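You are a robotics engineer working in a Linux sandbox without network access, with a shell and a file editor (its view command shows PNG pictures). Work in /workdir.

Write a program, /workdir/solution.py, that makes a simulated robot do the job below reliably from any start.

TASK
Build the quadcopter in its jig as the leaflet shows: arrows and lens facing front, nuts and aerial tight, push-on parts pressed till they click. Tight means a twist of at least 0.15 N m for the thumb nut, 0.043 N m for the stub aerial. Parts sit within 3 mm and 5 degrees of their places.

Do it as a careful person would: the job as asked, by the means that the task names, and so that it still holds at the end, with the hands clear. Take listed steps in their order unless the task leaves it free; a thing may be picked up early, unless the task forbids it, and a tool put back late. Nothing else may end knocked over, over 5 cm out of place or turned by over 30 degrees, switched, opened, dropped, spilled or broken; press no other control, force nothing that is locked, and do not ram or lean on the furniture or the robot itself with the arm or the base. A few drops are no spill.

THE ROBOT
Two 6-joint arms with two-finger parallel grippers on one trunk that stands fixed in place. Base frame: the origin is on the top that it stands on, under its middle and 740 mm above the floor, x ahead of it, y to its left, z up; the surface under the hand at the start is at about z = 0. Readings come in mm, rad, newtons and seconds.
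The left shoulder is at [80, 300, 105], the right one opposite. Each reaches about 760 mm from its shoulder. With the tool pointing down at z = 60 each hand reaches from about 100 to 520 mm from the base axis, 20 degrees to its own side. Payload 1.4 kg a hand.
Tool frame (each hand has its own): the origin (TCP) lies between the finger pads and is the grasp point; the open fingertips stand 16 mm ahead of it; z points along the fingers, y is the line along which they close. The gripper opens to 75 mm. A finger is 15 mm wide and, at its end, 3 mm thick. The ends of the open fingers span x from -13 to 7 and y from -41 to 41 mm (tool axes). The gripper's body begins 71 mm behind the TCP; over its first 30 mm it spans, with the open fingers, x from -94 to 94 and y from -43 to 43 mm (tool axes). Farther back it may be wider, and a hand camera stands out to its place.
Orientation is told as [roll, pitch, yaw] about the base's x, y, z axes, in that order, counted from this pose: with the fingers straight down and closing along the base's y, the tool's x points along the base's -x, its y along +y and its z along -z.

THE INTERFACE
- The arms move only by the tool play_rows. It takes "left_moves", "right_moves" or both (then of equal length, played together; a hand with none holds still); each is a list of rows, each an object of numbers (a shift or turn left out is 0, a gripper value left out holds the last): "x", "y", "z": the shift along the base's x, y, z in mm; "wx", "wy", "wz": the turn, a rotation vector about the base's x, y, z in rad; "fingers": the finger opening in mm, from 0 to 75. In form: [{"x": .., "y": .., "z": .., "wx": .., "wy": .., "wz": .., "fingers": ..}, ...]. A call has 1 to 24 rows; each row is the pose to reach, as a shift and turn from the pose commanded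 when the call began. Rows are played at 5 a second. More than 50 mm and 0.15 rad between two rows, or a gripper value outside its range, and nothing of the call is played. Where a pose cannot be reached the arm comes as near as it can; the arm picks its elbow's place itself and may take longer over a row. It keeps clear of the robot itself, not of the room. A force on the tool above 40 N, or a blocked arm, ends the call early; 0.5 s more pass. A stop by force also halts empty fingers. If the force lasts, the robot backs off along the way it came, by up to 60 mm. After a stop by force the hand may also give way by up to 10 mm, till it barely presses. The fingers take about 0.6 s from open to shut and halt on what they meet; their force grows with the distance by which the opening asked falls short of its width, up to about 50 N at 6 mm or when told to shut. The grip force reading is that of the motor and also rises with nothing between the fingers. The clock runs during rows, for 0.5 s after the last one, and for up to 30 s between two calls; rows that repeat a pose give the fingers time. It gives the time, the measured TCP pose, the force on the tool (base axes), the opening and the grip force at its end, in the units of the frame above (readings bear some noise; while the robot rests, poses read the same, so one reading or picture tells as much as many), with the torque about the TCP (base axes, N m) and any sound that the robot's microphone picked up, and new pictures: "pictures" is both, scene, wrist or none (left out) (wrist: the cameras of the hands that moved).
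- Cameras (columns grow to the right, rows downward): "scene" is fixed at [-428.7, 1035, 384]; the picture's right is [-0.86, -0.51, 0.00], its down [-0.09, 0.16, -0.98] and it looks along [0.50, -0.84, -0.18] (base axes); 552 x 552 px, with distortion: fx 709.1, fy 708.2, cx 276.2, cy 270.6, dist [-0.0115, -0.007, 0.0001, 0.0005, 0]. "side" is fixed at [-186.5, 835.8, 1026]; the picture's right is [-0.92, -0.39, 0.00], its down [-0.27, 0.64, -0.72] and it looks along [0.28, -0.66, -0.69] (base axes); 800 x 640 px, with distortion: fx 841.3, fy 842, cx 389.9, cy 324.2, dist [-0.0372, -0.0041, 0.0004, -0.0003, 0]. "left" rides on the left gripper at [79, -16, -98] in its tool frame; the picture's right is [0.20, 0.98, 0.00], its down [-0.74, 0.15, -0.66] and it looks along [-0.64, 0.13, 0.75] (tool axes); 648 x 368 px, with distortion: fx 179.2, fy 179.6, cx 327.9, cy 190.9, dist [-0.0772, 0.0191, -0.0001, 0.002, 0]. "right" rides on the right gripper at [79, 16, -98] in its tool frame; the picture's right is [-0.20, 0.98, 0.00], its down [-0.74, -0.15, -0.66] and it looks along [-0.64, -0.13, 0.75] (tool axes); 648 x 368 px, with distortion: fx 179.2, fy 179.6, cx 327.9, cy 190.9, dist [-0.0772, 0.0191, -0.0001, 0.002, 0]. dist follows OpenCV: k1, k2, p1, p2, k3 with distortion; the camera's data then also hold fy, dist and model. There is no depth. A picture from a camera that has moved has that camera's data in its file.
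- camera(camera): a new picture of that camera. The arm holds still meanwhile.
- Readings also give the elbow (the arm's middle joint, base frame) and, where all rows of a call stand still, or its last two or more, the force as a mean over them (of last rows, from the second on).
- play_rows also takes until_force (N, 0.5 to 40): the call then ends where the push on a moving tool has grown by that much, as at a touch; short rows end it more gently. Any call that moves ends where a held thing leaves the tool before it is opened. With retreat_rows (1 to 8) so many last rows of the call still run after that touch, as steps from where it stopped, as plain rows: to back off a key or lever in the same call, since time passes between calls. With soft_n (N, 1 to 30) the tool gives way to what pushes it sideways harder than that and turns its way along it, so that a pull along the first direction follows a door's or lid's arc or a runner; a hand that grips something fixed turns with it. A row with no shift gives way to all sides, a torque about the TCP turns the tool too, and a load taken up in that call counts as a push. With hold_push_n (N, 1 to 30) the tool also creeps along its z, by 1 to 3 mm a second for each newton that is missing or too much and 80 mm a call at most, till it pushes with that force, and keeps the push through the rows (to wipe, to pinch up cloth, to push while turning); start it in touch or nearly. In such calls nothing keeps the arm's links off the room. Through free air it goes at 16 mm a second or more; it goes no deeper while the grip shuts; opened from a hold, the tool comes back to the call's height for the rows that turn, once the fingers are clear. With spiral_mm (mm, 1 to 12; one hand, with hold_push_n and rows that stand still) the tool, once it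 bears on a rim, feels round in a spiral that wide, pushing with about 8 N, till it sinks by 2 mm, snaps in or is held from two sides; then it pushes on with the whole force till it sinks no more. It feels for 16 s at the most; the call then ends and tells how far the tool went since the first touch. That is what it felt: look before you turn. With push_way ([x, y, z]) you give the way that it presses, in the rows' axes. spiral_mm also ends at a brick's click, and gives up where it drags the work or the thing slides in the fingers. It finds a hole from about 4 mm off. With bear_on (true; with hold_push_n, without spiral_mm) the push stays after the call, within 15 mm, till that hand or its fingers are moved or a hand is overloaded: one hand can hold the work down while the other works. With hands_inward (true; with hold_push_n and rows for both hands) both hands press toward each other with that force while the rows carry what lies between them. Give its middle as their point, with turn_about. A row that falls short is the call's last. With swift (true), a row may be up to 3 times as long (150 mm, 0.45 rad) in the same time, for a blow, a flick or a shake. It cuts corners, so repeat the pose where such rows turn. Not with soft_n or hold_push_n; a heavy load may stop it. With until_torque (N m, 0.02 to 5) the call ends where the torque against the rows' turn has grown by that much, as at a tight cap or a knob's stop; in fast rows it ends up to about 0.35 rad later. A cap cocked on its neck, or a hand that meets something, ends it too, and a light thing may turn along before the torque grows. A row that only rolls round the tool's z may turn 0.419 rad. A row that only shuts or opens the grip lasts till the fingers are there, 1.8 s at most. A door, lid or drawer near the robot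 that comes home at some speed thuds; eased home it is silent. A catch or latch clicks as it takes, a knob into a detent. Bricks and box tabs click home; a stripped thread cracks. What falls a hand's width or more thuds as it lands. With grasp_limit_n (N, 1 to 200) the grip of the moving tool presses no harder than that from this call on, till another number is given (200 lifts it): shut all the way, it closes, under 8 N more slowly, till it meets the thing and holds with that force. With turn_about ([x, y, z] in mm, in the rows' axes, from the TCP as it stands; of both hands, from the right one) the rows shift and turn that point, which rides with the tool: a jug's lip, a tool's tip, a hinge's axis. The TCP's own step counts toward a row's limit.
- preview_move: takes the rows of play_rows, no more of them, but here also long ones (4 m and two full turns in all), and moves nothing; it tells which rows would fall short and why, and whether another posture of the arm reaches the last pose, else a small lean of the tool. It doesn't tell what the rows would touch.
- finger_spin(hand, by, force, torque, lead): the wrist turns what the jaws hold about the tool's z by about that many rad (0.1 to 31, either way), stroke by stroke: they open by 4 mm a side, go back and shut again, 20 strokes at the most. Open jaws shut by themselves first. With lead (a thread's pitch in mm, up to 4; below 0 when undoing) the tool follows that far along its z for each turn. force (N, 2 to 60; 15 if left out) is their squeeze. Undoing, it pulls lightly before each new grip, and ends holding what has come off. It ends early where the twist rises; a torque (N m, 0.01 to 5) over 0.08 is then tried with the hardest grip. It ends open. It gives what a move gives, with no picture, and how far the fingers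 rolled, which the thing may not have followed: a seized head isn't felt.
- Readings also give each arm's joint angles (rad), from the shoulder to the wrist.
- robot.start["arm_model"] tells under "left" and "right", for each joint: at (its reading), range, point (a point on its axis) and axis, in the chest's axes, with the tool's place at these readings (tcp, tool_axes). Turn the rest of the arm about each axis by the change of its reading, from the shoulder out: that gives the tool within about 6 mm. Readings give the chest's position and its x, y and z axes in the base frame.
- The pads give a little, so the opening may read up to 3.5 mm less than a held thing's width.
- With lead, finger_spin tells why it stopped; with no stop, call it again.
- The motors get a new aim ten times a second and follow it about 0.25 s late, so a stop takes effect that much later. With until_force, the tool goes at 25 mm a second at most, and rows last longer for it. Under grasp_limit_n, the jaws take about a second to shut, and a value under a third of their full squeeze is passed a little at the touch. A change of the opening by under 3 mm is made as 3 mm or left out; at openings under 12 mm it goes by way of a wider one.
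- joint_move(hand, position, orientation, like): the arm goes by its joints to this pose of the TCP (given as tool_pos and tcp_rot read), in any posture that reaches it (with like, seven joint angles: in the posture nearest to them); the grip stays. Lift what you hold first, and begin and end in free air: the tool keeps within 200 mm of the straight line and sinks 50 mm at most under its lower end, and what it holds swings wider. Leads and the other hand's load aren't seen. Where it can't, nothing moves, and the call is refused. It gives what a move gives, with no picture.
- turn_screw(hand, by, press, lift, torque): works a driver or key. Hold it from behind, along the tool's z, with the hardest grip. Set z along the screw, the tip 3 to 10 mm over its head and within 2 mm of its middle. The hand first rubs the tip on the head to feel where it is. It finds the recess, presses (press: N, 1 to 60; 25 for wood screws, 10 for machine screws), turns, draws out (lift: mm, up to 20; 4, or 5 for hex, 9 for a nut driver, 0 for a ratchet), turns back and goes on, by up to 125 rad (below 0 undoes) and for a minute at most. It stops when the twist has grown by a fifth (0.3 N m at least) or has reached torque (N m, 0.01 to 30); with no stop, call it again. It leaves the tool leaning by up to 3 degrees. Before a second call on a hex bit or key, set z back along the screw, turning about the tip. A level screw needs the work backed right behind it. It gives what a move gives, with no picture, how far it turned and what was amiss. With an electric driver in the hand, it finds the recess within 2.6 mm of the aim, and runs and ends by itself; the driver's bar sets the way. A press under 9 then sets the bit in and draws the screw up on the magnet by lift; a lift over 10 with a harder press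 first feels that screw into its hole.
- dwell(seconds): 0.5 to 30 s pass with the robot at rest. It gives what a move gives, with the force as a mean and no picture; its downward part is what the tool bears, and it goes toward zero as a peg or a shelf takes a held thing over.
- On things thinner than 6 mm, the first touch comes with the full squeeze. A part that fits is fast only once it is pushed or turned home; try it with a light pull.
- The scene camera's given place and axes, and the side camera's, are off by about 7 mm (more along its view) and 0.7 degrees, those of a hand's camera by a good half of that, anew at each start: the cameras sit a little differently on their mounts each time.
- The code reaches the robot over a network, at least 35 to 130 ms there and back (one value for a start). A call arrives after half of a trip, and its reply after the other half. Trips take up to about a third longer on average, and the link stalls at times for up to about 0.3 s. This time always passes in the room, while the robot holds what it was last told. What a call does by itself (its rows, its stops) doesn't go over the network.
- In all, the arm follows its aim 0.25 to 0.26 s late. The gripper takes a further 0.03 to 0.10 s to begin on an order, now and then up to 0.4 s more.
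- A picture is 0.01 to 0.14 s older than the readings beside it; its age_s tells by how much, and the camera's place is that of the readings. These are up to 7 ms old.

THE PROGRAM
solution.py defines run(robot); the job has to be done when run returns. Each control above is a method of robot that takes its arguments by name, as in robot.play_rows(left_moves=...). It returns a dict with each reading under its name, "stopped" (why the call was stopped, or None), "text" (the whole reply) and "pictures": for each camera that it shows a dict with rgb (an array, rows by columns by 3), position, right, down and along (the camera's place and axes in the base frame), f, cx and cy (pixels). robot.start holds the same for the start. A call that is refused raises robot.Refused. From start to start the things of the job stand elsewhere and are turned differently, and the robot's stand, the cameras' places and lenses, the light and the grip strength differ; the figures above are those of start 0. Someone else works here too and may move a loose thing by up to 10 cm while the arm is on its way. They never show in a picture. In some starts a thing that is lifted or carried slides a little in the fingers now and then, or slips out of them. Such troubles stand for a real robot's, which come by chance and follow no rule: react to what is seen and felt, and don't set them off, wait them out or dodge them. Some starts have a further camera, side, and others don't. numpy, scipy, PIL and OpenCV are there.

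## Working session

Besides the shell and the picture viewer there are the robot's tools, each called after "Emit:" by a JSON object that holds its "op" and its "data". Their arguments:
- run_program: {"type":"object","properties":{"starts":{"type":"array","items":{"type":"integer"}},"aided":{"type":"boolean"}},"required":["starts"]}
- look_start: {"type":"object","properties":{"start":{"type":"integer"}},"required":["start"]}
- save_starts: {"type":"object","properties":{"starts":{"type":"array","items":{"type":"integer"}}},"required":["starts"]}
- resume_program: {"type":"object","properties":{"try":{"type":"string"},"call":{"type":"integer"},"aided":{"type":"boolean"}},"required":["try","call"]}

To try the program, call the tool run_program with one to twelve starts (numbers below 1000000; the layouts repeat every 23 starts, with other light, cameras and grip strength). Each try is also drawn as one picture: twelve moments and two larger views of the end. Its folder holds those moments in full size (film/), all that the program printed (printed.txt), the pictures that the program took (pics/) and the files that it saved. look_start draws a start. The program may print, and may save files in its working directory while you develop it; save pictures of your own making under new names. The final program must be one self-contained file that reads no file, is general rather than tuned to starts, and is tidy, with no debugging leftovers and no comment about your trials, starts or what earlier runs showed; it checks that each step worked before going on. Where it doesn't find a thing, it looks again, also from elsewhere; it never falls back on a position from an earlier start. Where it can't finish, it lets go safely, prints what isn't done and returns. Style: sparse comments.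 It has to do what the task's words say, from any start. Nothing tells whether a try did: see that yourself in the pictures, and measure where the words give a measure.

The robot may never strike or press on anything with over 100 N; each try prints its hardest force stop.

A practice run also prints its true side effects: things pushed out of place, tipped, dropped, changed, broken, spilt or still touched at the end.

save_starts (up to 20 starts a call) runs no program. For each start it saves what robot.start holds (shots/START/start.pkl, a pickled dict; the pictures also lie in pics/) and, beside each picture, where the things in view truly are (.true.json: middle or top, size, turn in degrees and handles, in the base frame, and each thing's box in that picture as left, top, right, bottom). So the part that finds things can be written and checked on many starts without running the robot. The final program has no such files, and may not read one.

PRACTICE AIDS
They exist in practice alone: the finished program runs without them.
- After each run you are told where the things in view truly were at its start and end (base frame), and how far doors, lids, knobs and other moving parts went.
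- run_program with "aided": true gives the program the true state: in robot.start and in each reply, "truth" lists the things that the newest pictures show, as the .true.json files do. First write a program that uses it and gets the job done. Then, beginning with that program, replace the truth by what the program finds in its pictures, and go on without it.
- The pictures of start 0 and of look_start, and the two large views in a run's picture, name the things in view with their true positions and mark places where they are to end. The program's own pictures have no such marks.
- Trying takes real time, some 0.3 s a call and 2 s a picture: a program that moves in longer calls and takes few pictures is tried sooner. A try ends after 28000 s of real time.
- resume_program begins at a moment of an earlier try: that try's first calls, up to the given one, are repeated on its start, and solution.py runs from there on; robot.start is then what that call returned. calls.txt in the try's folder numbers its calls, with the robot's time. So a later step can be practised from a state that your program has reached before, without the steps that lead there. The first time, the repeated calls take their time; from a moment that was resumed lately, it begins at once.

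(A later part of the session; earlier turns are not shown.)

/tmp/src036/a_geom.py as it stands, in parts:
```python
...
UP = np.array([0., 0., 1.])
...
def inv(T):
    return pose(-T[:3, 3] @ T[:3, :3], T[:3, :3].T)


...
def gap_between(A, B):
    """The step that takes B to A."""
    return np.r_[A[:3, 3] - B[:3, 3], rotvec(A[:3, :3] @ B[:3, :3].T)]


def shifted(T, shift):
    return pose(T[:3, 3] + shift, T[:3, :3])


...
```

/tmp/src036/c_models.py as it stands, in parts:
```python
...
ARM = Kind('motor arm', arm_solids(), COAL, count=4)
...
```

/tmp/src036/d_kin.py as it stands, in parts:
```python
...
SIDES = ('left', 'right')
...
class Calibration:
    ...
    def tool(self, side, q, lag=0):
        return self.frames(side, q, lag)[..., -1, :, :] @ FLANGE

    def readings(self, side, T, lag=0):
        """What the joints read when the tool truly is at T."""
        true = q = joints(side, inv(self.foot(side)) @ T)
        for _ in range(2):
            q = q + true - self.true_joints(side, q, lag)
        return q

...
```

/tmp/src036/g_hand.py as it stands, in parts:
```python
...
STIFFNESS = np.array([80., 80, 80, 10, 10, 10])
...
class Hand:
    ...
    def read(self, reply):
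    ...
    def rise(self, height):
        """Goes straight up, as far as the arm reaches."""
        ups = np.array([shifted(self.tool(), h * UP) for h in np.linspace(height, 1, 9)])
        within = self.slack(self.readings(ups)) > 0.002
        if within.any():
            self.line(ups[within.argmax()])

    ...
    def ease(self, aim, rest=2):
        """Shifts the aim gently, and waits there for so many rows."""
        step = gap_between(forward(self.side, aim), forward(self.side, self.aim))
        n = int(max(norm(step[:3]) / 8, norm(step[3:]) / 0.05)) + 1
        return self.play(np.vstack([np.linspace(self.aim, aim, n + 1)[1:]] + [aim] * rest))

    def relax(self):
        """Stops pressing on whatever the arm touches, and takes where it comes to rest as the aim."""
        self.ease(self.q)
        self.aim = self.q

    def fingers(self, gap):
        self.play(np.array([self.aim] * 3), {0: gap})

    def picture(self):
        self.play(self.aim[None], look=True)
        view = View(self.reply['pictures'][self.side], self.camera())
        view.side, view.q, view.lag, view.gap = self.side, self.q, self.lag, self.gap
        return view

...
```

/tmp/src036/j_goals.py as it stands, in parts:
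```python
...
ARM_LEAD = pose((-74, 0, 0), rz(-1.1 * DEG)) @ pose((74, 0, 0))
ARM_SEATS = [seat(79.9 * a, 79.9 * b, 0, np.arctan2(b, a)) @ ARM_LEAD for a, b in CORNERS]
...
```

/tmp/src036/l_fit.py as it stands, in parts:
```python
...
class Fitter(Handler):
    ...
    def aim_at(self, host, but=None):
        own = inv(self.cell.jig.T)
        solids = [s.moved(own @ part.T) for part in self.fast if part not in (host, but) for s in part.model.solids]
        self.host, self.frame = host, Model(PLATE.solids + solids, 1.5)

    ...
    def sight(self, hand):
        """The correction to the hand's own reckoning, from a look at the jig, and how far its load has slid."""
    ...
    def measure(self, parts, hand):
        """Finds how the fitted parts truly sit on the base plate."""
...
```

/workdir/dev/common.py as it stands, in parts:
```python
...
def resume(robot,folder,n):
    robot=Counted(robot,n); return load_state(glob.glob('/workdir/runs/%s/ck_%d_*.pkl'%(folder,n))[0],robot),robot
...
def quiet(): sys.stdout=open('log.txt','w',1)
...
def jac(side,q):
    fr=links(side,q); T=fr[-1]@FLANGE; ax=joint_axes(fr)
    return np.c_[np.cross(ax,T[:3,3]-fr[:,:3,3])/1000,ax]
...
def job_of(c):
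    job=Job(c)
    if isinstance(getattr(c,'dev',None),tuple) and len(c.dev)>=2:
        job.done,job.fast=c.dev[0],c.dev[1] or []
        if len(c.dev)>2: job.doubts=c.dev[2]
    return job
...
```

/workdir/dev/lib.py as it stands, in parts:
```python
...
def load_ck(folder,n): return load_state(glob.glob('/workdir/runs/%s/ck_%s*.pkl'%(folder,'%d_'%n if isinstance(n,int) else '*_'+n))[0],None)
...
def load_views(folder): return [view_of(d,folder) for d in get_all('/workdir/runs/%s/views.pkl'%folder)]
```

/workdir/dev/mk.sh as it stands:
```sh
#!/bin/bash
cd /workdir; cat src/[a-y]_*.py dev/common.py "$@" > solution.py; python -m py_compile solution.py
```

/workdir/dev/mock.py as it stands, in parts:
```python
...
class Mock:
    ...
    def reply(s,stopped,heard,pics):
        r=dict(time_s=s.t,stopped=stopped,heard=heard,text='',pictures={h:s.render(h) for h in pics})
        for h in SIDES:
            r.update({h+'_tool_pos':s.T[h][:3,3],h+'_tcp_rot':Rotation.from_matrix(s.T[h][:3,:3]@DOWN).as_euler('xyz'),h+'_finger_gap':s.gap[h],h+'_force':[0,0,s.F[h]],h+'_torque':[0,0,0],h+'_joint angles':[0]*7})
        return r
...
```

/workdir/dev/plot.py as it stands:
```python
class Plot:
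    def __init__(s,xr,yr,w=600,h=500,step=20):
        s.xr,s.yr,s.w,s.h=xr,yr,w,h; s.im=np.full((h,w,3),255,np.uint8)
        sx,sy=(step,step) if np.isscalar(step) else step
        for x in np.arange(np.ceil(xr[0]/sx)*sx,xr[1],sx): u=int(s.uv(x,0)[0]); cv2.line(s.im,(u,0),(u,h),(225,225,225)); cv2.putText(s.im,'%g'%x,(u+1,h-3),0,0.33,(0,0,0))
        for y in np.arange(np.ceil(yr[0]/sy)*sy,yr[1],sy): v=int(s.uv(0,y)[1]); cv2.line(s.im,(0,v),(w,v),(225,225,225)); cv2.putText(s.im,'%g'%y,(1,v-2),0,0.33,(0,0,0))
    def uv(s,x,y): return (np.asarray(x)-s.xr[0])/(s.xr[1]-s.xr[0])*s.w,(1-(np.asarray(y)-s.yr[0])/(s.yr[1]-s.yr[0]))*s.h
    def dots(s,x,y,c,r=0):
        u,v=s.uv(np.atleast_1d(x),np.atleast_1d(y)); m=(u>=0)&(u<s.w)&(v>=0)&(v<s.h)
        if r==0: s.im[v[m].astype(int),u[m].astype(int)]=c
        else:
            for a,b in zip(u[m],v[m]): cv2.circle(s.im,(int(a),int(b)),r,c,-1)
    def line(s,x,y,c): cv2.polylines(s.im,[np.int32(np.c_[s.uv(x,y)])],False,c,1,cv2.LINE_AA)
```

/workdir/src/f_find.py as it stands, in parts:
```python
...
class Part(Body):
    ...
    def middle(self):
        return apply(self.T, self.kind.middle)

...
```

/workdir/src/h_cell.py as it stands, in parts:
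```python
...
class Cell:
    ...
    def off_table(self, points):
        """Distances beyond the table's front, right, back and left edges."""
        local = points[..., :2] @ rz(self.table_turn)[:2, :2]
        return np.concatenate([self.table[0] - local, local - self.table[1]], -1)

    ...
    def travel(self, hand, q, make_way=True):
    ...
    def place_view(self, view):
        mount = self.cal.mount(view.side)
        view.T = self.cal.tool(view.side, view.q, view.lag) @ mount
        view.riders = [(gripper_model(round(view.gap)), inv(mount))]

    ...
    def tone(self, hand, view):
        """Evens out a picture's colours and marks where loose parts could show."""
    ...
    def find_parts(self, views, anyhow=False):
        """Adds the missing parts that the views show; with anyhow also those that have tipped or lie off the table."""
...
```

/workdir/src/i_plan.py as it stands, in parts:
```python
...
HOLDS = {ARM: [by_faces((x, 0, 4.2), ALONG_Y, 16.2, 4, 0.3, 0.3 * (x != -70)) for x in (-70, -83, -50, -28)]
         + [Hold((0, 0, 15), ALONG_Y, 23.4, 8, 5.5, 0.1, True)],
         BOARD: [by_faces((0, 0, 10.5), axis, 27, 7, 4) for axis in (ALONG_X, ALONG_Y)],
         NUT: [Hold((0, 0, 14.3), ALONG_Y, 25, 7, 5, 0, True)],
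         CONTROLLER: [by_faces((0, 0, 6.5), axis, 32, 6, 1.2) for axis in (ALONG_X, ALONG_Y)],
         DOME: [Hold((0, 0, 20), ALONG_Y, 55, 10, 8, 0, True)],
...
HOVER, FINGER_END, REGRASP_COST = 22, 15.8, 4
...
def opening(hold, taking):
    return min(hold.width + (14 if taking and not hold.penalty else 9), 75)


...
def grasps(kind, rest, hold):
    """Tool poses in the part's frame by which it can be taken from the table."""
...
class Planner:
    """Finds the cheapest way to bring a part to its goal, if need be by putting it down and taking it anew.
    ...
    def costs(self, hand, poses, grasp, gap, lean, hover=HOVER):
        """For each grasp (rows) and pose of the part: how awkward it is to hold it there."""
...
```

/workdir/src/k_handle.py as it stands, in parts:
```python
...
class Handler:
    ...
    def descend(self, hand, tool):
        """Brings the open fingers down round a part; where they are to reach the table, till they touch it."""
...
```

Emit:
{"op": "run_program", "data": {"starts": [77,8,70,72,80,12,17,18,20,21,22,69]}}

```text
start 77: the program ran to its end; ended at 168 s after 67 calls; force stops 0; side effects: none; picture: runs/040_start77/film.png
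truly, at the start (base frame, mm): motor arm middle [439.0, 394.0, 14.0], turned 90.0 degrees; motor arm middle [173.0, -28.0, 14.0], turned 145.0 degrees; motor arm middle [445.0, 101.0, 14.0], turned -7.0 degrees; motor arm middle [440.0, 214.0, 14.0], turned 133.0 degrees; power board middle [304.0, -212.0, 10.0], turned 91.0 degrees; small battery middle [277.0, 229.0, 13.0], turned -70.0 degrees; thumb nut middle [173.0, 230.0, 10.0], turned -92.0 degrees; thumb nut middle [220.0, 374.0, 10.0], turned -105.0 degrees; thumb nut middle [354.0, 290.0, 10.0], turned -74.0 degrees; thumb nut middle [216.0, 280.0, 10.0], turned -128.0 degrees; flight controller middle [380.0, -400.0, 5.0], turned -175.0 degrees; dome cover middle [580.0, -340.0, 20.0], turned -159.0 degrees; nose camera middle [589.0, 274.0, 12.0], turned -107.0 degrees; stub aerial middle [529.0, 341.0, 7.0], turned -138.0 degrees; positioning puck middle [438.0, -174.0, 12.0], turned -19.0 degrees; teal propeller middle [349.0, -305.0, 9.0], turned -29.0 degrees
truly, at the end (base frame, mm): motor arm middle [439.0, 394.0, 14.0], turned 90.0 degrees; motor arm middle [173.0, -28.0, 14.0], turned 145.0 degrees; motor arm middle [445.0, 101.0, 14.0], turned -7.0 degrees; motor arm middle [440.0, 214.0, 14.0], turned 133.0 degrees; power board middle [304.0, -212.0, 10.0], turned 91.0 degrees; small battery middle [277.0, 229.0, 13.0], turned -70.0 degrees; thumb nut middle [173.0, 230.0, 10.0], turned -92.0 degrees; thumb nut middle [220.0, 374.0, 10.0], turned -105.0 degrees; thumb nut middle [354.0, 290.0, 10.0], turned -74.0 degrees; thumb nut middle [216.0, 280.0, 10.0], turned -128.0 degrees; flight controller middle [380.0, -400.0, 5.0], turned -175.0 degrees; dome cover middle [580.0, -340.0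, 20.0], turned -159.0 degrees; nose camera middle [589.0, 274.0, 12.0], turned -107.0 degrees; stub aerial middle [529.0, 341.0, 7.0], turned -138.0 degrees; positioning puck middle [438.0, -174.0, 12.0], turned -19.0 degrees; teal propeller middle [349.0, -305.0, 9.0], turned -29.0 degrees

start 8: the program ran to its end; ended at 171 s after 71 calls; force stops 0; side effects: none; picture: runs/040_start8/film.png
truly, at the start (base frame, mm): motor arm middle [439.0, 394.0, 14.0], turned 90.0 degrees; motor arm middle [173.0, -28.0, 14.0], turned 145.0 degrees; motor arm middle [445.0, 101.0, 14.0], turned -7.0 degrees; motor arm middle [440.0, 214.0, 14.0], turned 133.0 degrees; power board middle [304.0, -212.0, 10.0], turned 91.0 degrees; small battery middle [277.0, 229.0, 13.0], turned -70.0 degrees; thumb nut middle [220.0, 374.0, 10.0], turned -105.0 degrees; thumb nut middle [354.0, 290.0, 10.0], turned -74.0 degrees; thumb nut middle [216.0, 280.0, 10.0], turned -128.0 degrees; flight controller middle [380.0, -400.0, 5.0], turned -175.0 degrees; dome cover middle [580.0, -340.0, 20.0], turned -159.0 degrees; nose camera middle [589.0, 274.0, 12.0], turned -107.0 degrees; stub aerial middle [529.0, 341.0, 7.0], turned -138.0 degrees; positioning puck middle [438.0, -174.0, 12.0], turned -19.0 degrees; teal propeller middle [349.0, -305.0, 9.0], turned -29.0 degrees; orange propeller middle [293.0, -420.0, 9.0], turned -45.0 degrees
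truly, at the end (base frame, mm): motor arm middle [439.0, 394.0, 14.0], turned 90.0 degrees; motor arm middle [173.0, -28.0, 14.0], turned 145.0 degrees; motor arm middle [445.0, 101.0, 14.0], turned -7.0 degrees; motor arm middle [440.0, 214.0, 14.0], turned 133.0 degrees; power board middle [304.0, -212.0, 10.0], turned 91.0 degrees; small battery middle [277.0, 229.0, 13.0], turned -70.0 degrees; thumb nut middle [173.0, 230.0, 10.0], turned -92.0 degrees; thumb nut middle [220.0, 374.0, 10.0], turned -105.0 degrees; thumb nut middle [354.0, 290.0, 10.0], turned -74.0 degrees; thumb nut middle [216.0, 280.0, 10.0], turned -128.0 degrees; flight controller middle [380.0, -400.0, 5.0], turned -175.0 degrees; dome cover middle [580.0, -340.0, 20.0], turned -159.0 degrees; nose camera middle [589.0, 274.0, 12.0], turned -107.0 degrees; stub aerial middle [529.0, 341.0, 7.0], turned -138.0 degrees; positioning puck middle [438.0, -174.0, 12.0], turned -19.0 degrees; teal propeller middle [349.0, -305.0, 9.0], turned -29.0 degrees

start 70: the program ran to its end; ended at 184 s after 74 calls; force stops 0; side effects: none; picture: runs/040_start70/film.png
truly, at the start (base frame, mm): motor arm middle [236.0, -12.0, 14.0], turned -106.0 degrees; motor arm middle [333.0, 321.0, 14.0], turned 145.0 degrees; motor arm middle [382.0, 220.0, 14.0], turned -14.0 degrees; motor arm middle [208.0, 124.0, 14.0], turned 154.0 degrees; power board middle [333.0, -106.0, 10.0], turned -91.0 degrees; small battery middle [116.0, 391.0, 13.0], turned -82.0 degrees; thumb nut middle [235.0, 354.0, 10.0], turned -125.0 degrees; thumb nut middle [181.0, 483.0, 10.0], turned -85.0 degrees; thumb nut middle [457.0, 442.0, 10.0], turned -105.0 degrees; thumb nut middle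 [337.0, 451.0, 10.0], turned -168.0 degrees; flight controller middle [232.0, -259.0, 5.0], turned 54.0 degrees; dome cover middle [620.0, -245.0, 20.0], turned -177.0 degrees; nose camera middle [610.0, 368.0, 12.0], turned 178.0 degrees; stub aerial middle [428.0, 509.0, 21.0], turned -118.0 degrees; positioning puck middle [302.0, -226.0, 12.0], turned -26.0 degrees; teal propeller middle [141.0, -91.0, 9.0], turned 129.0 degrees
truly, at the end (base frame, mm): motor arm middle [236.0, -12.0, 14.0], turned -106.0 degrees; motor arm middle [333.0, 321.0, 14.0], turned 145.0 degrees; motor arm middle [382.0, 220.0, 14.0], turned -14.0 degrees; motor arm middle [208.0, 124.0, 14.0], turned 154.0 degrees; power board middle [333.0, -106.0, 10.0], turned -91.0 degrees; small battery middle [116.0, 391.0, 13.0], turned -82.0 degrees; thumb nut middle [235.0, 354.0, 10.0], turned -125.0 degrees; thumb nut middle [181.0, 483.0, 10.0], turned -85.0 degrees; thumb nut middle [457.0, 442.0, 10.0], turned -105.0 degrees; thumb nut middle [337.0, 451.0, 10.0], turned -168.0 degrees; flight controller middle [232.0, -259.0, 5.0], turned 54.0 degrees; dome cover middle [620.0, -245.0, 20.0], turned -177.0 degrees; nose camera middle [610.0, 368.0, 12.0], turned 178.0 degrees; stub aerial middle [428.0, 509.0, 21.0], turned -118.0 degrees; positioning puck middle [302.0, -226.0, 12.0], turned -26.0 degrees; teal propeller middle [141.0, -91.0, 9.0], turned 129.0 degrees

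start 72: the program ran to its end; ended at 281 s after 99 calls; force stops 0; side effects: none; picture: runs/040_start72/film.png
truly, at the start (base frame, mm): motor arm middle [87.0, 46.0, 14.0], turned -100.0 degrees; motor arm middle [162.0, 415.0, 14.0], turned -92.0 degrees; motor arm middle [171.0, 277.0, 14.0], turned -91.0 degrees; motor arm middle [396.0, 164.0, 14.0], turned -27.0 degrees; power board middle [262.0, -173.0, 10.0], turned -26.0 degrees; small battery middle [294.0, 238.0, 13.0], turned -128.0 degrees; thumb nut middle [226.0, 240.0, 10.0], turned -116.0 degrees; thumb nut middle [328.0, 377.0, 10.0], turned 3.0 degrees; thumb nut middle [268.0, 357.0, 10.0], turned -88.0 degrees; thumb nut middle [250.0, 446.0, 10.0], turned -92.0 degrees; flight controller middle [154.0, -351.0, 5.0], turned -179.0 degrees; dome cover middle [283.0, -336.0, 20.0], turned -26.0 degrees; nose camera middle [412.0, 307.0, 12.0], turned 110.0 degrees; stub aerial middle [392.0, 464.0, 7.0], turned 119.0 degrees; positioning puck middle [127.0, -40.0, 12.0], turned 92.0 degrees; teal propeller middle [57.0, -137.0, 9.0], turned -94.0 degrees
truly, at the end (base frame, mm): motor arm middle [87.0, 46.0, 14.0], turned -100.0 degrees; motor arm middle [162.0, 415.0, 14.0], turned -92.0 degrees; motor arm middle [171.0, 277.0, 14.0], turned -91.0 degrees; motor arm middle [396.0, 164.0, 14.0], turned -27.0 degrees; power board middle [262.0, -173.0, 10.0], turned -26.0 degrees; small battery middle [294.0, 238.0, 13.0], turned -128.0 degrees; thumb nut middle [226.0, 240.0, 10.0], turned -116.0 degrees; thumb nut middle [328.0, 377.0, 10.0], turned 3.0 degrees; thumb nut middle [268.0, 357.0, 10.0], turned -88.0 degrees; thumb nut middle [250.0, 446.0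, 10.0], turned -92.0 degrees; flight controller middle [154.0, -351.0, 5.0], turned -179.0 degrees; dome cover middle [283.0, -336.0, 20.0], turned -26.0 degrees; nose camera middle [412.0, 307.0, 12.0], turned 110.0 degrees; stub aerial middle [392.0, 464.0, 7.0], turned 119.0 degrees; positioning puck middle [127.0, -40.0, 12.0], turned 92.0 degrees; teal propeller middle [57.0, -137.0, 9.0], turned -94.0 degrees

start 80: the program ran to its end; ended at 166 s after 65 calls; force stops 0; side effects: none; picture: runs/040_start80/film.png
truly, at the start (base frame, mm): motor arm middle [210.0, 119.0, 14.0], turned 168.0 degrees; motor arm middle [141.0, 250.0, 14.0], turned 100.0 degrees; motor arm middle [354.0, 135.0, 14.0], turned 87.0 degrees; motor arm middle [524.0, 270.0, 14.0], turned 145.0 degrees; power board middle [339.0, -258.0, 10.0], turned -108.0 degrees; small battery middle [419.0, 269.0, 13.0], turned -164.0 degrees; thumb nut middle [257.0, 221.0, 10.0], turned 19.0 degrees; thumb nut middle [244.0, 349.0, 10.0], turned 38.0 degrees; thumb nut middle [351.0, 243.0, 10.0], turned -82.0 degrees; thumb nut middle [306.0, 290.0, 10.0], turned -85.0 degrees; flight controller middle [649.0, -477.0, 5.0], turned -141.0 degrees; dome cover middle [352.0, -386.0, 20.0], turned 3.0 degrees; nose camera middle [352.0, 355.0, 12.0], turned 19.0 degrees; stub aerial middle [425.0, 360.0, 7.0], turned 154.0 degrees; positioning puck middle [463.0, -371.0, 12.0], turned 140.0 degrees; teal propeller middle [159.0, -64.0, 9.0], turned 57.0 degrees
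truly, at the end (base frame, mm): motor arm middle [210.0, 119.0, 14.0], turned 168.0 degrees; motor arm middle [141.0, 250.0, 14.0], turned 100.0 degrees; motor arm middle [354.0, 135.0, 14.0], turned 87.0 degrees; motor arm middle [524.0, 270.0, 14.0], turned 145.0 degrees; power board middle [339.0, -258.0, 10.0], turned -108.0 degrees; small battery middle [419.0, 269.0, 13.0], turned -164.0 degrees; thumb nut middle [257.0, 221.0, 10.0], turned 19.0 degrees; thumb nut middle [244.0, 349.0, 10.0], turned 38.0 degrees; thumb nut middle [351.0, 243.0, 10.0], turned -82.0 degrees; thumb nut middle [306.0, 290.0, 10.0], turned -85.0 degrees; flight controller middle [649.0, -477.0, 5.0], turned -141.0 degrees; dome cover middle [352.0, -386.0, 20.0], turned 3.0 degrees; nose camera middle [352.0, 355.0, 12.0], turned 19.0 degrees; stub aerial middle [425.0, 360.0, 7.0], turned 154.0 degrees; positioning puck middle [463.0, -371.0, 12.0], turned 140.0 degrees; teal propeller middle [159.0, -64.0, 9.0], turned 57.0 degrees

start 12: the program ran to its end; ended at 172 s after 65 calls; force stops 0; side effects: none; picture: runs/040_start12/film.png
truly, at the start (base frame, mm): motor arm middle [223.0, 209.0, 14.0], turned -90.0 degrees; motor arm middle [325.0, 213.0, 14.0], turned 153.0 degrees; motor arm middle [183.0, 367.0, 14.0], turned 58.0 degrees; motor arm middle [471.0, 177.0, 14.0], turned 99.0 degrees; power board middle [193.0, 14.0, 10.0], turned -93.0 degrees; small battery middle [480.0, 300.0, 13.0], turned 66.0 degrees; thumb nut middle [163.0, 248.0, 10.0], turned -80.0 degrees; thumb nut middle [411.0, 358.0, 10.0], turned 66.0 degrees; thumb nut middle [265.0, 374.0, 10.0], turned -68.0 degrees; thumb nut middle [347.0, 454.0, 10.0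], turned -154.0 degrees; flight controller middle [496.0, -300.0, 5.0], turned -95.0 degrees; dome cover middle [176.0, -325.0, 20.0], turned 74.0 degrees; nose camera middle [631.0, 300.0, 12.0], turned -26.0 degrees; stub aerial middle [485.0, 454.0, 21.0], turned -102.0 degrees; positioning puck middle [299.0, -185.0, 12.0], turned -102.0 degrees; teal propeller middle [246.0, -125.0, 9.0], turned 19.0 degrees
truly, at the end (base frame, mm): motor arm middle [223.0, 209.0, 14.0], turned -90.0 degrees; motor arm middle [325.0, 213.0, 14.0], turned 153.0 degrees; motor arm middle [183.0, 367.0, 14.0], turned 58.0 degrees; motor arm middle [471.0, 177.0, 14.0], turned 99.0 degrees; power board middle [193.0, 14.0, 10.0], turned -93.0 degrees; small battery middle [480.0, 300.0, 13.0], turned 66.0 degrees; thumb nut middle [163.0, 248.0, 10.0], turned -80.0 degrees; thumb nut middle [411.0, 358.0, 10.0], turned 66.0 degrees; thumb nut middle [265.0, 374.0, 10.0], turned -68.0 degrees; thumb nut middle [347.0, 454.0, 10.0], turned -154.0 degrees; flight controller middle [496.0, -300.0, 5.0], turned -95.0 degrees; dome cover middle [176.0, -325.0, 20.0], turned 74.0 degrees; nose camera middle [631.0, 300.0, 12.0], turned -26.0 degrees; stub aerial middle [485.0, 454.0, 21.0], turned -102.0 degrees; positioning puck middle [299.0, -185.0, 12.0], turned -102.0 degrees; teal propeller middle [246.0, -125.0, 9.0], turned 19.0 degrees

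start 17: the program ran to its end; ended at 157 s after 61 calls; force stops 0; side effects: none; picture: runs/040_start17/film.png
truly, at the start (base frame, mm): motor arm middle [124.0, -42.0, 14.0], turned -61.0 degrees; motor arm middle [404.0, 135.0, 14.0], turned 127.0 degrees; motor arm middle [218.0, -133.0, 14.0], turned 62.0 degrees; motor arm middle [231.0, 30.0, 14.0], turned 27.0 degrees; power board middle [305.0, -260.0, 10.0], turned -168.0 degrees; small battery middle [117.0, 148.0, 13.0], turned -129.0 degrees; thumb nut middle [372.0, 217.0, 10.0], turned -118.0 degrees; thumb nut middle [188.0, 232.0, 10.0], turned -106.0 degrees; thumb nut middle [273.0, 272.0, 10.0], turned 47.0 degrees; thumb nut middle [248.0, 326.0, 10.0], turned -106.0 degrees; flight controller middle [573.0, -379.0, 5.0], turned 161.0 degrees; dome cover middle [271.0, -499.0, 20.0], turned -167.0 degrees; stub aerial middle [459.0, 282.0, 21.0], turned -58.0 degrees; positioning puck middle [451.0, -417.0, 12.0], turned 42.0 degrees; teal propeller middle [319.0, -398.0, 9.0], turned 51.0 degrees; orange propeller middle [448.0, -220.0, 9.0], turned 158.0 degrees
truly, at the end (base frame, mm): motor arm middle [124.0, -42.0, 14.0], turned -61.0 degrees; motor arm middle [404.0, 135.0, 14.0], turned 127.0 degrees; motor arm middle [218.0, -133.0, 14.0], turned 62.0 degrees; motor arm middle [231.0, 30.0, 14.0], turned 27.0 degrees; power board middle [305.0, -260.0, 10.0], turned -168.0 degrees; small battery middle [117.0, 148.0, 13.0], turned -129.0 degrees; thumb nut middle [372.0, 217.0, 10.0], turned -118.0 degrees; thumb nut middle [188.0, 232.0, 10.0], turned -106.0 degrees; thumb nut middle [273.0, 272.0, 10.0], turned 47.0 degrees; thumb nut middle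 [248.0, 326.0, 10.0], turned -106.0 degrees; flight controller middle [573.0, -379.0, 5.0], turned 161.0 degrees; dome cover middle [271.0, -499.0, 20.0], turned -167.0 degrees; nose camera middle [272.0, 125.0, 12.0], turned -31.0 degrees; stub aerial middle [459.0, 282.0, 21.0], turned -58.0 degrees; positioning puck middle [451.0, -417.0, 12.0], turned 42.0 degrees; teal propeller middle [319.0, -398.0, 9.0], turned 51.0 degrees

start 18: the program ran to its end; ended at 169 s after 68 calls; force stops 0; side effects: none; picture: runs/040_start18/film.png
truly, at the start (base frame, mm): motor arm middle [416.0, 99.0, 14.0], turned -90.0 degrees; motor arm middle [193.0, 158.0, 14.0], turned -149.0 degrees; motor arm middle [185.0, -60.0, 14.0], turned 125.0 degrees; motor arm middle [354.0, 166.0, 14.0], turned 87.0 degrees; power board middle [652.0, -407.0, 10.0], turned -121.0 degrees; small battery middle [436.0, 230.0, 13.0], turned 121.0 degrees; thumb nut middle [279.0, 164.0, 10.0], turned -126.0 degrees; thumb nut middle [214.0, 227.0, 10.0], turned -62.0 degrees; thumb nut middle [441.0, 305.0, 10.0], turned -109.0 degrees; thumb nut middle [292.0, 308.0, 10.0], turned -113.0 degrees; flight controller middle [283.0, -425.0, 5.0], turned 176.0 degrees; dome cover middle [155.0, -398.0, 20.0], turned 43.0 degrees; nose camera middle [527.0, 324.0, 12.0], turned 79.0 degrees; stub aerial middle [297.0, 253.0, 7.0], turned -30.0 degrees; positioning puck middle [367.0, -201.0, 11.0], turned -64.0 degrees; teal propeller middle [364.0, -461.0, 9.0], turned 75.0 degrees
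truly, at the end (base frame, mm): motor arm middle [416.0, 99.0, 14.0], turned -90.0 degrees; motor arm middle [193.0, 158.0, 14.0], turned -149.0 degrees; motor arm middle [185.0, -60.0, 14.0], turned 125.0 degrees; motor arm middle [354.0, 166.0, 14.0], turned 87.0 degrees; power board middle [652.0, -407.0, 10.0], turned -121.0 degrees; small battery middle [436.0, 230.0, 13.0], turned 121.0 degrees; thumb nut middle [279.0, 164.0, 10.0], turned -126.0 degrees; thumb nut middle [214.0, 227.0, 10.0], turned -62.0 degrees; thumb nut middle [441.0, 305.0, 10.0], turned -109.0 degrees; thumb nut middle [292.0, 308.0, 10.0], turned -113.0 degrees; flight controller middle [283.0, -425.0, 5.0], turned 176.0 degrees; dome cover middle [155.0, -398.0, 20.0], turned 43.0 degrees; nose camera middle [527.0, 324.0, 12.0], turned 79.0 degrees; stub aerial middle [297.0, 253.0, 7.0], turned -30.0 degrees; positioning puck middle [367.0, -201.0, 11.0], turned -64.0 degrees; teal propeller middle [364.0, -461.0, 9.0], turned 75.0 degrees

start 20: the program ran to its end; ended at 173 s after 67 calls; force stops 0; side effects: none; picture: runs/040_start20/film.png
truly, at the start (base frame, mm): motor arm middle [236.0, -70.0, 14.0], turned -79.0 degrees; motor arm middle [471.0, 178.0, 14.0], turned 4.0 degrees; motor arm middle [141.0, 218.0, 14.0], turned -111.0 degrees; motor arm middle [356.0, 86.0, 14.0], turned 170.0 degrees; power board middle [100.0, -61.0, 10.0], turned -90.0 degrees; small battery middle [638.0, 203.0, 13.0], turned 12.0 degrees; thumb nut middle [321.0, 162.0, 10.0], turned -82.0 degrees; thumb nut middle [278.0, 311.0, 10.0], turned -3.0 degrees; thumb nut middle [250.0, 144.0, 10.0], turned -76.0 degrees; thumb nut middle [316.0, 238.0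, 10.0], turned 149.0 degrees; flight controller middle [313.0, -216.0, 5.0], turned -74.0 degrees; dome cover middle [245.0, -461.0, 20.0], turned -68.0 degrees; nose camera middle [253.0, 95.0, 12.0], turned -154.0 degrees; stub aerial middle [377.0, 302.0, 21.0], turned -60.0 degrees; positioning puck middle [393.0, -456.0, 12.0], turned -105.0 degrees; teal propeller middle [398.0, -258.0, 9.0], turned 93.0 degrees
truly, at the end (base frame, mm): motor arm middle [236.0, -70.0, 14.0], turned -79.0 degrees; motor arm middle [471.0, 178.0, 14.0], turned 4.0 degrees; motor arm middle [141.0, 218.0, 14.0], turned -111.0 degrees; motor arm middle [356.0, 86.0, 14.0], turned 170.0 degrees; power board middle [100.0, -61.0, 10.0], turned -90.0 degrees; small battery middle [638.0, 203.0, 13.0], turned 12.0 degrees; thumb nut middle [321.0, 162.0, 10.0], turned -82.0 degrees; thumb nut middle [278.0, 311.0, 10.0], turned -3.0 degrees; thumb nut middle [250.0, 144.0, 10.0], turned -76.0 degrees; thumb nut middle [316.0, 238.0, 10.0], turned 149.0 degrees; flight controller middle [313.0, -216.0, 5.0], turned -74.0 degrees; dome cover middle [245.0, -461.0, 20.0], turned -68.0 degrees; nose camera middle [253.0, 95.0, 12.0], turned -154.0 degrees; stub aerial middle [377.0, 302.0, 21.0], turned -60.0 degrees; positioning puck middle [393.0, -456.0, 12.0], turned -105.0 degrees; teal propeller middle [398.0, -258.0, 9.0], turned 93.0 degrees

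start 21: the program ran to its end; ended at 182 s after 70 calls; force stops 0; side effects: none; picture: runs/040_start21/film.png
truly, at the start (base frame, mm): motor arm middle [165.0, 10.0, 14.0], turned 86.0 degrees; motor arm middle [254.0, 304.0, 14.0], turned -169.0 degrees; motor arm middle [406.0, 305.0, 14.0], turned -99.0 degrees; motor arm middle [556.0, 380.0, 14.0], turned -24.0 degrees; power board middle [235.0, -196.0, 10.0], turned -56.0 degrees; small battery middle [322.0, 169.0, 13.0], turned -72.0 degrees; thumb nut middle [275.0, 247.0, 10.0], turned -92.0 degrees; thumb nut middle [211.0, 424.0, 10.0], turned -98.0 degrees; thumb nut middle [196.0, 359.0, 10.0], turned -80.0 degrees; thumb nut middle [245.0, 362.0, 10.0], turned -63.0 degrees; flight controller middle [246.0, -36.0, 5.0], turned -157.0 degrees; dome cover middle [318.0, -402.0, 20.0], turned -122.0 degrees; nose camera middle [347.0, 267.0, 12.0], turned -71.0 degrees; stub aerial middle [356.0, 425.0, 21.0], turned -104.0 degrees; positioning puck middle [348.0, -300.0, 12.0], turned -95.0 degrees; teal propeller middle [421.0, -220.0, 9.0], turned 159.0 degrees
truly, at the end (base frame, mm): motor arm middle [165.0, 10.0, 14.0], turned 86.0 degrees; motor arm middle [254.0, 304.0, 14.0], turned -169.0 degrees; motor arm middle [406.0, 305.0, 14.0], turned -99.0 degrees; motor arm middle [556.0, 380.0, 14.0], turned -24.0 degrees; power board middle [235.0, -196.0, 10.0], turned -56.0 degrees; small battery middle [322.0, 169.0, 13.0], turned -72.0 degrees; thumb nut middle [275.0, 247.0, 10.0], turned -92.0 degrees; thumb nut middle [211.0, 424.0, 10.0], turned -98.0 degrees; thumb nut middle [196.0, 359.0, 10.0], turned -80.0 degrees; thumb nut middle [245.0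, 362.0, 10.0], turned -63.0 degrees; flight controller middle [246.0, -36.0, 5.0], turned -157.0 degrees; dome cover middle [318.0, -402.0, 20.0], turned -122.0 degrees; nose camera middle [347.0, 267.0, 12.0], turned -71.0 degrees; stub aerial middle [356.0, 425.0, 21.0], turned -104.0 degrees; positioning puck middle [348.0, -300.0, 12.0], turned -95.0 degrees; teal propeller middle [421.0, -220.0, 9.0], turned 159.0 degrees

start 22: the program ran to its end; ended at 161 s after 63 calls; force stops 0; side effects: none; picture: runs/040_start22/film.png
truly, at the start (base frame, mm): motor arm middle [270.0, 77.0, 14.0], turned 69.0 degrees; motor arm middle [491.0, 218.0, 14.0], turned 139.0 degrees; motor arm middle [95.0, 59.0, 14.0], turned -2.0 degrees; motor arm middle [190.0, 205.0, 14.0], turned 75.0 degrees; power board middle [148.0, -60.0, 10.0], turned -48.0 degrees; small battery middle [371.0, 140.0, 13.0], turned 7.0 degrees; thumb nut middle [260.0, 269.0, 10.0], turned -72.0 degrees; thumb nut middle [285.0, 349.0, 10.0], turned -8.0 degrees; thumb nut middle [284.0, 201.0, 10.0], turned -83.0 degrees; thumb nut middle [337.0, 242.0, 10.0], turned -128.0 degrees; flight controller middle [170.0, -431.0, 5.0], turned -90.0 degrees; dome cover middle [268.0, -278.0, 20.0], turned -97.0 degrees; nose camera middle [430.0, 336.0, 12.0], turned -172.0 degrees; stub aerial middle [408.0, 235.0, 21.0], turned -106.0 degrees; positioning puck middle [399.0, -251.0, 12.0], turned 126.0 degrees; teal propeller middle [130.0, -474.0, 9.0], turned 7.0 degrees
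truly, at the end (base frame, mm): motor arm middle [270.0, 77.0, 14.0], turned 69.0 degrees; motor arm middle [491.0, 218.0, 14.0], turned 139.0 degrees; motor arm middle [95.0, 59.0, 14.0], turned -2.0 degrees; motor arm middle [190.0, 205.0, 14.0], turned 75.0 degrees; power board middle [148.0, -60.0, 10.0], turned -48.0 degrees; small battery middle [371.0, 140.0, 13.0], turned 7.0 degrees; thumb nut middle [260.0, 269.0, 10.0], turned -72.0 degrees; thumb nut middle [285.0, 349.0, 10.0], turned -8.0 degrees; thumb nut middle [284.0, 201.0, 10.0], turned -83.0 degrees; thumb nut middle [337.0, 242.0, 10.0], turned -128.0 degrees; dome cover middle [268.0, -278.0, 20.0], turned -97.0 degrees; nose camera middle [430.0, 336.0, 12.0], turned -172.0 degrees; stub aerial middle [408.0, 235.0, 21.0], turned -106.0 degrees; positioning puck middle [399.0, -251.0, 12.0], turned 126.0 degrees; teal propeller middle [130.0, -474.0, 9.0], turned 7.0 degrees; orange propeller middle [432.0, -364.0, 9.0], turned -165.0 degrees

start 69: the program ran to its end; ended at 182 s after 72 calls; force stops 0; side effects: none; picture: runs/040_start69/film.png
truly, at the start (base frame, mm): motor arm middle [304.0, 113.0, 14.0], turned -177.0 degrees; motor arm middle [166.0, 13.0, 14.0], turned -161.0 degrees; motor arm middle [453.0, 48.0, 14.0], turned 169.0 degrees; motor arm middle [396.0, 188.0, 14.0], turned 98.0 degrees; power board middle [108.0, -134.0, 10.0], turned -150.0 degrees; small battery middle [489.0, 198.0, 13.0], turned 88.0 degrees; thumb nut middle [342.0, 157.0, 10.0], turned -91.0 degrees; thumb nut middle [250.0, 210.0, 10.0], turned -90.0 degrees; thumb nut middle [295.0, 269.0, 10.0], turned -129.0 degrees; thumb nut middle [238.0, 267.0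, 10.0], turned -121.0 degrees; flight controller middle [548.0, -389.0, 5.0], turned 136.0 degrees; dome cover middle [246.0, -215.0, 20.0], turned -71.0 degrees; nose camera middle [160.0, 114.0, 12.0], turned 71.0 degrees; stub aerial middle [364.0, 319.0, 7.0], turned -75.0 degrees; positioning puck middle [421.0, -238.0, 12.0], turned -117.0 degrees; teal propeller middle [472.0, -350.0, 9.0], turned -137.0 degrees
truly, at the end (base frame, mm): motor arm middle [304.0, 113.0, 14.0], turned -177.0 degrees; motor arm middle [166.0, 13.0, 14.0], turned -161.0 degrees; motor arm middle [453.0, 48.0, 14.0], turned 169.0 degrees; motor arm middle [396.0, 188.0, 14.0], turned 98.0 degrees; power board middle [108.0, -134.0, 10.0], turned -150.0 degrees; small battery middle [489.0, 198.0, 13.0], turned 88.0 degrees; thumb nut middle [342.0, 157.0, 10.0], turned -91.0 degrees; thumb nut middle [250.0, 210.0, 10.0], turned -90.0 degrees; thumb nut middle [295.0, 269.0, 10.0], turned -129.0 degrees; thumb nut middle [238.0, 267.0, 10.0], turned -121.0 degrees; flight controller middle [548.0, -389.0, 5.0], turned 136.0 degrees; dome cover middle [246.0, -215.0, 20.0], turned -71.0 degrees; nose camera middle [160.0, 114.0, 12.0], turned 71.0 degrees; stub aerial middle [364.0, 319.0, 7.0], turned -75.0 degrees; positioning puck middle [421.0, -238.0, 12.0], turned -117.0 degrees; teal propeller middle [472.0, -350.0, 9.0], turned -137.0 degrees
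```

```bash
cd /workdir && for f in runs/040_*/log.txt; do echo $f $(grep -v '^##' $f | tr '\n' ';'); done
cat > /tmp/t.py <<'EOF'
exec(open('dev/lib.py').read())
for F in sorted(glob.glob('runs/040_*')):
    F=os.path.basename(F); c=load_ck(F,'s0'); s=int(F.split('start')[1])
    P=np.array([p.middle()[:2] for p in c.parts])
    print(F,len(P),'left edge %.0f'%c.table[1,1],'beyond',[(p.kind.name,c.off_table(p.middle())[3].round()) for p in c.parts if c.off_table(p.middle())[3]>-40],'rests',[(p.kind.name,p.rest) for p in c.parts if p.rest not in p.kind.usual])
EOF
python /tmp/t.py
```

```text
runs/040_start12/log.txt survey 2 17 -> 26 t 172;missing [];END t 172 cpu 39 rss 270;
runs/040_start17/log.txt survey 2 16 -> 27 t 157;missing [];END t 157 cpu 45 rss 270;
runs/040_start18/log.txt survey 2 16 -> 30 t 169;missing [];END t 169 cpu 42 rss 271;
runs/040_start20/log.txt survey 2 16 -> 30 t 172;missing [];END t 172 cpu 48 rss 265;
runs/040_start21/log.txt survey 2 17 -> 29 t 182;missing [];END t 182 cpu 40 rss 281;
runs/040_start22/log.txt survey 2 16 -> 28 t 161;missing [];END t 161 cpu 39 rss 267;
runs/040_start69/log.txt survey 2 16 -> 30 t 182;missing [];END t 182 cpu 45 rss 269;
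runs/040_start70/log.txt survey 2 16 -> 29 t 184;missing [];END t 184 cpu 47 rss 268;
runs/040_start72/log.txt survey 2 16 -> 28 t 170;survey 4 28 -> 40 t 281;missing [];END t 281 cpu 81 rss 291;
runs/040_start77/log.txt survey 2 16 -> 27 t 168;missing [];END t 168 cpu 53 rss 269;
runs/040_start8/log.txt survey 2 16 -> 30 t 171;missing [];END t 171 cpu 57 rss 269;
runs/040_start80/log.txt survey 2 16 -> 28 t 166;missing [];END t 166 cpu 36 rss 268;
040_start12 19 left edge 474 beyond [('thumb nut', np.float64(-17.0)), ('stub aerial', np.float64(-17.0))] rests []
040_start17 19 left edge 366 beyond [] rests []
040_start18 19 left edge 374 beyond [] rests []
040_start20 19 left edge 374 beyond [] rests []
040_start21 19 left edge 474 beyond [] rests []
040_start22 19 left edge 370 beyond [('thumb nut', np.float64(-20.0)), ('nose camera', np.float64(-36.0))] rests []
040_start69 19 left edge 370 beyond [] rests []
040_start70 19 left edge 522 beyond [('thumb nut', np.float64(-35.0)), ('stub aerial', np.float64(-12.0))] rests []
040_start72 19 left edge 470 beyond [('thumb nut', np.float64(-20.0)), ('stub aerial', np.float64(-3.0))] rests []
040_start77 19 left edge 422 beyond [('motor arm', np.float64(-8.0))] rests []
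040_start8 19 left edge 422 beyond [('motor arm', np.float64(-7.0))] rests []
040_start80 19 left edge 370 beyond [('thumb nut', np.float64(-22.0)), ('nose camera', np.float64(-14.0)), ('stub aerial', np.float64(-11.0))] rests []
```

```bash
cd /workdir && cat > /tmp/t.py <<'EOF'
exec(open('dev/lib.py').read())
for F in sys.argv[1:]:
    c=load_ck(F,'s0'); V=load_views(F); t0=time.time()
    for v in V:
        c.place_view(v); c.tone(c.hands[SIDES.index(v.side)],v)
    n=len(c.parts); c.missing=lambda k:1; c.learn_from=lambda *a:None
    c.find_parts(V,anyhow=True)
    print(F,'%.0fs'%(time.time()-t0),[(p.kind.name,p.rest,p.middle().round(),c.off_table(p.middle())[3].round(),round(p.support,2),round(p.match,2)) for p in c.parts[n:]],flush=True)
EOF
(timeout 570 python /tmp/t.py 040_start12 040_start17 040_start18 040_start20 040_start21 040_start22 > /tmp/o1.txt 2>&1 & timeout 570 python /tmp/t.py 040_start69 040_start70 040_start72 040_start77 040_start8 040_start80 > /tmp/o2.txt 2>&1; wait); cat /tmp/o1.txt /tmp/o2.txt
```

```text
040_start12 76s []
040_start17 89s []
040_start18 82s []
040_start20 72s []
040_start21 48s []
040_start22 71s []
040_start69 96s []
040_start70 86s []
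040_start72 145s []
040_start77 71s []
040_start8 109s []
```

```bash
cd /workdir && grep -n '^\(## \|== \|gone\|Trying\|!!!!\)' runs/036_start70/log.txt | cut -c1-130 | sed -n 1,32p; for s in 69 70 71 72 73 74 75 76 78 79 80; do echo $s $(grep -h '^measured motor' runs/036_start$s/log.txt | sed 's/.*\[//; s/\]//' | awk '{print $6}') $(ls runs/036_start$s/ck_*_s9.pkl); done
```

```text
2:## step 0 call 62 t 155 cpu 28 rss 257
3:== motor arm [173. 134.] left last cost 1.8 pen 0.0 tilt 0/0 t 154.9
15:## step 1 call 89 t 211 cpu 31 rss 257
16:== motor arm [384. 215.] left last cost 2.3 pen 0.0 tilt 9/9 t 211.2
28:## step 2 call 117 t 247 cpu 32 rss 257
29:== motor arm [301. 333.] left last cost 0.3 pen 0.0 tilt 0/0 t 246.9
35:Trying again: the motor arm has slid in the fingers.
39:== motor arm [135.  49.] left last cost 0.3 pen 0.0 tilt 0/0 t 280.6
51:## step 3 call 168 t 315 cpu 36 rss 257
52:== motor arm [213. -30.] left via cost 4.6 pen 0.0 tilt 0/0 t 315.0
58:== motor arm [314. 252.] left last cost 0.3 pen 0.0 tilt 0/0 t 345.0
70:## step 4 call 214 t 379 cpu 38 rss 257
71:== power board [ 314. -106.] left last cost 1.1 pen 0.0 tilt 9/9 t 378.7
83:## step 5 call 237 t 410 cpu 40 rss 257
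84:== thumb nut [165. 485.] left last cost 2.6 pen 0.0 tilt 0/0 t 410.2
86:Trying again: the thumb nut is not where it was.
87:== thumb nut [219. 355.] left last cost 2.6 pen 0.0 tilt 0/0 t 502.4
112:## step 6 call 342 t 647 cpu 46 rss 257
113:== thumb nut [322. 452.] left last cost 3.0 pen 0.0 tilt 9/9 t 647.4
139:## step 7 call 391 t 795 cpu 48 rss 257
140:== thumb nut [441. 442.] left last cost 2.6 pen 0.0 tilt 0/0 t 795.4
165:## step 8 call 450 t 945 cpu 49 rss 257
166:!!!! GIVEUP no thumb nut is to be found
172:## step 9 call 556 t 1176 cpu 69 rss 257
173:== flight controller [ 212. -260.] right via cost 4.7 pen 0.0 tilt 0/0 t 1176.2
179:== flight controller [171.  -1.] left last cost 0.4 pen 0.0 tilt 0/0 t 1210.0
195:## step 10 call 611 t 1263 cpu 76 rss 257
196:== dome cover [ 602. -247.] right last cost 6.1 pen 0.0 tilt 27/27 t 1262.7
202:Trying again: the dome cover has slid in the fingers.
206:== dome cover [169.  -2.] left last cost 0.4 pen 0.0 tilt 0/0 t 1309.7
223:## step 11 call 675 t 1370 cpu 86 rss 257
224:== battery [ 99. 394.] left via cost 9.8 pen 0.0 tilt 36/36 t 1370.5
69 -1. 0.8 0.2 -2.8 runs/036_start69/ck_521_s9.pkl
70 2.3 0.8 -3.5 -2. runs/036_start70/ck_556_s9.pkl
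71 0.6 2.7 -1.7 0.2 runs/036_start71/ck_459_s9.pkl
72 1. 1.3 -2.2 -0. runs/036_start72/ck_555_s9.pkl
73 -1.5 -3.3 0.3 -1.4 runs/036_start73/ck_445_s9.pkl
74 0.5 2.9 1.7 -1.8 runs/036_start74/ck_544_s9.pkl
75 -1.1 -1.7 -0.5 -2.4 runs/036_start75/ck_426_s9.pkl
76 0.2 -2.4 0.3 -2.8 runs/036_start76/ck_475_s9.pkl
78
79 -0.5 0.9 -0.4 -2.6 runs/036_start79/ck_553_s9.pkl
80 -0.2 2. -0.6 -2.6 runs/036_start80/ck_524_s9.pklls: cannot access 'runs/036_start78/ck_*_s9.pkl': No such file or directory
```

```bash
cd /workdir && cat > dev/e19.py <<'EOF'
def arms_true(h):
    return [(t['centre'],t['yaw']) for t in h.reply.get('truth',[]) if 'motor arm' in t['name'] or 'plate' in t['name'] or 'jig' in t['name'] or 'board' in t['name']]
def run(robot):
    quiet(); c,robot=resume(robot,'036_start73',445); job=job_of(c); robot.cap=robot.t+300
    try:
        job.fast=[]; job.aim_at(None)
        for k in (1,0):
            part=job.done[k]; hold=HOLDS[ARM][-1]; nominal=c.jig.T@ARM_SEATS[k]@inv(ARM_LEAD)
            print('arm',k,'err',gap_between(part.T,nominal).round(3))
            best=None
            for h in c.hands:
                G=grasps(ARM,0,hold); cost=Planner(c,part,part.T).costs(h,part.T[None],G,opening(hold,True),30)[:,0]
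                if best is None or cost.min()<best[0]: best=cost.min(),h,G[cost.argmin()]
            _,h,g=best; print('cost',best[0],h.side)
            c.travel(h,h.readings(shifted(part.T@g,HOVER*UP))); h.fingers(opening(hold,True))
            bias=job.sight(h)[0]; print(arms_true(h))
            job.descend(h,inv(bias)@part.T@g); h.fingers(0); h.picture(); print('closed',h.gap,h.force,arms_true(h))
            way=part.T[:3,1]*np.sign(part.T[:3,1]@(nominal-part.T)[:3,3]); T0=h.tool(); q0=h.q; a0=h.aim
            J=jac(h.side,q0)[:,:3]
            for F in (1,2,3,5,7,10,0):
                h.ease(a0+J@way*F/STIFFNESS); h.picture(); print(F,'moved',(gap_between(h.tool(),T0)[:3]@way).round(2),h.force.round(1),arms_true(h))
            h.relax(); h.fingers(opening(hold,True)); h.rise(HOVER); h.picture(); print('left',arms_true(h))
        job.measure(job.done[:5],h)
    except BaseException: traceback.print_exc(file=sys.stdout)
EOF
dev/mk.sh dev/e19.py
```

```text
(no output)
```

Emit:
{"op": "resume_program", "data": {"try": "036_start73", "call": 445, "aided": true}}

```text
start 73: the program ran to its end; ended at 1124 s after 65 calls; force stops 0; side effects: none; picture: runs/041_start73/film.png
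truly, at the start (base frame, mm): motor arm middle [202.0, 23.0, 14.0], turned -120.0 degrees; motor arm middle [317.0, 288.0, 14.0], turned 35.0 degrees; motor arm middle [371.0, 174.0, 14.0], turned -3.0 degrees; motor arm middle [542.0, 320.0, 14.0], turned -42.0 degrees; power board middle [217.0, -205.0, 10.0], turned 127.0 degrees; small battery middle [244.0, 178.0, 13.0], turned -141.0 degrees; thumb nut middle [191.0, 323.0, 10.0], turned -77.0 degrees; thumb nut middle [136.0, 398.0, 10.0], turned -36.0 degrees; thumb nut middle [403.0, 357.0, 10.0], turned -100.0 degrees; thumb nut middle [318.0, 414.0, 10.0], turned -91.0 degrees; flight controller middle [249.0, -68.0, 5.0], turned -158.0 degrees; dome cover middle [380.0, -388.0, 20.0], turned -167.0 degrees; nose camera middle [507.0, 459.0, 12.0], turned -81.0 degrees; stub aerial middle [371.0, 454.0, 21.0], turned -110.0 degrees; positioning puck middle [392.0, -145.0, 12.0], turned -171.0 degrees; teal propeller middle [280.0, -431.0, 9.0], turned -26.0 degrees
truly, at the end (base frame, mm): motor arm middle [436.0, -33.0, 44.0], turned -48.0 degrees; motor arm middle [438.0, 72.0, 44.0], turned 42.0 degrees; motor arm middle [334.0, -34.0, 44.0], turned -133.0 degrees; motor arm middle [333.0, 73.0, 44.0], turned 134.0 degrees; power board middle [386.0, 19.0, 44.0], turned -89.0 degrees; small battery middle [244.0, 178.0, 13.0], turned -141.0 degrees; thumb nut middle [351.0, -14.0, 47.0], turned 118.0 degrees; thumb nut middle [351.0, 54.0, 47.0], turned 158.0 degrees; thumb nut middle [419.0, -14.0, 47.0], turned 150.0 degrees; thumb nut middle [419.0, 54.0, 47.0], turned 179.0 degrees; flight controller middle [249.0, -68.0, 5.0], turned -158.0 degrees; dome cover middle [380.0, -388.0,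 20.0], turned -167.0 degrees; nose camera middle [507.0, 459.0, 12.0], turned -81.0 degrees; stub aerial middle [371.0, 454.0, 21.0], turned -110.0 degrees; positioning puck middle [392.0, -145.0, 12.0], turned -171.0 degrees; teal propeller middle [280.0, -431.0, 9.0], turned -26.0 degrees
```

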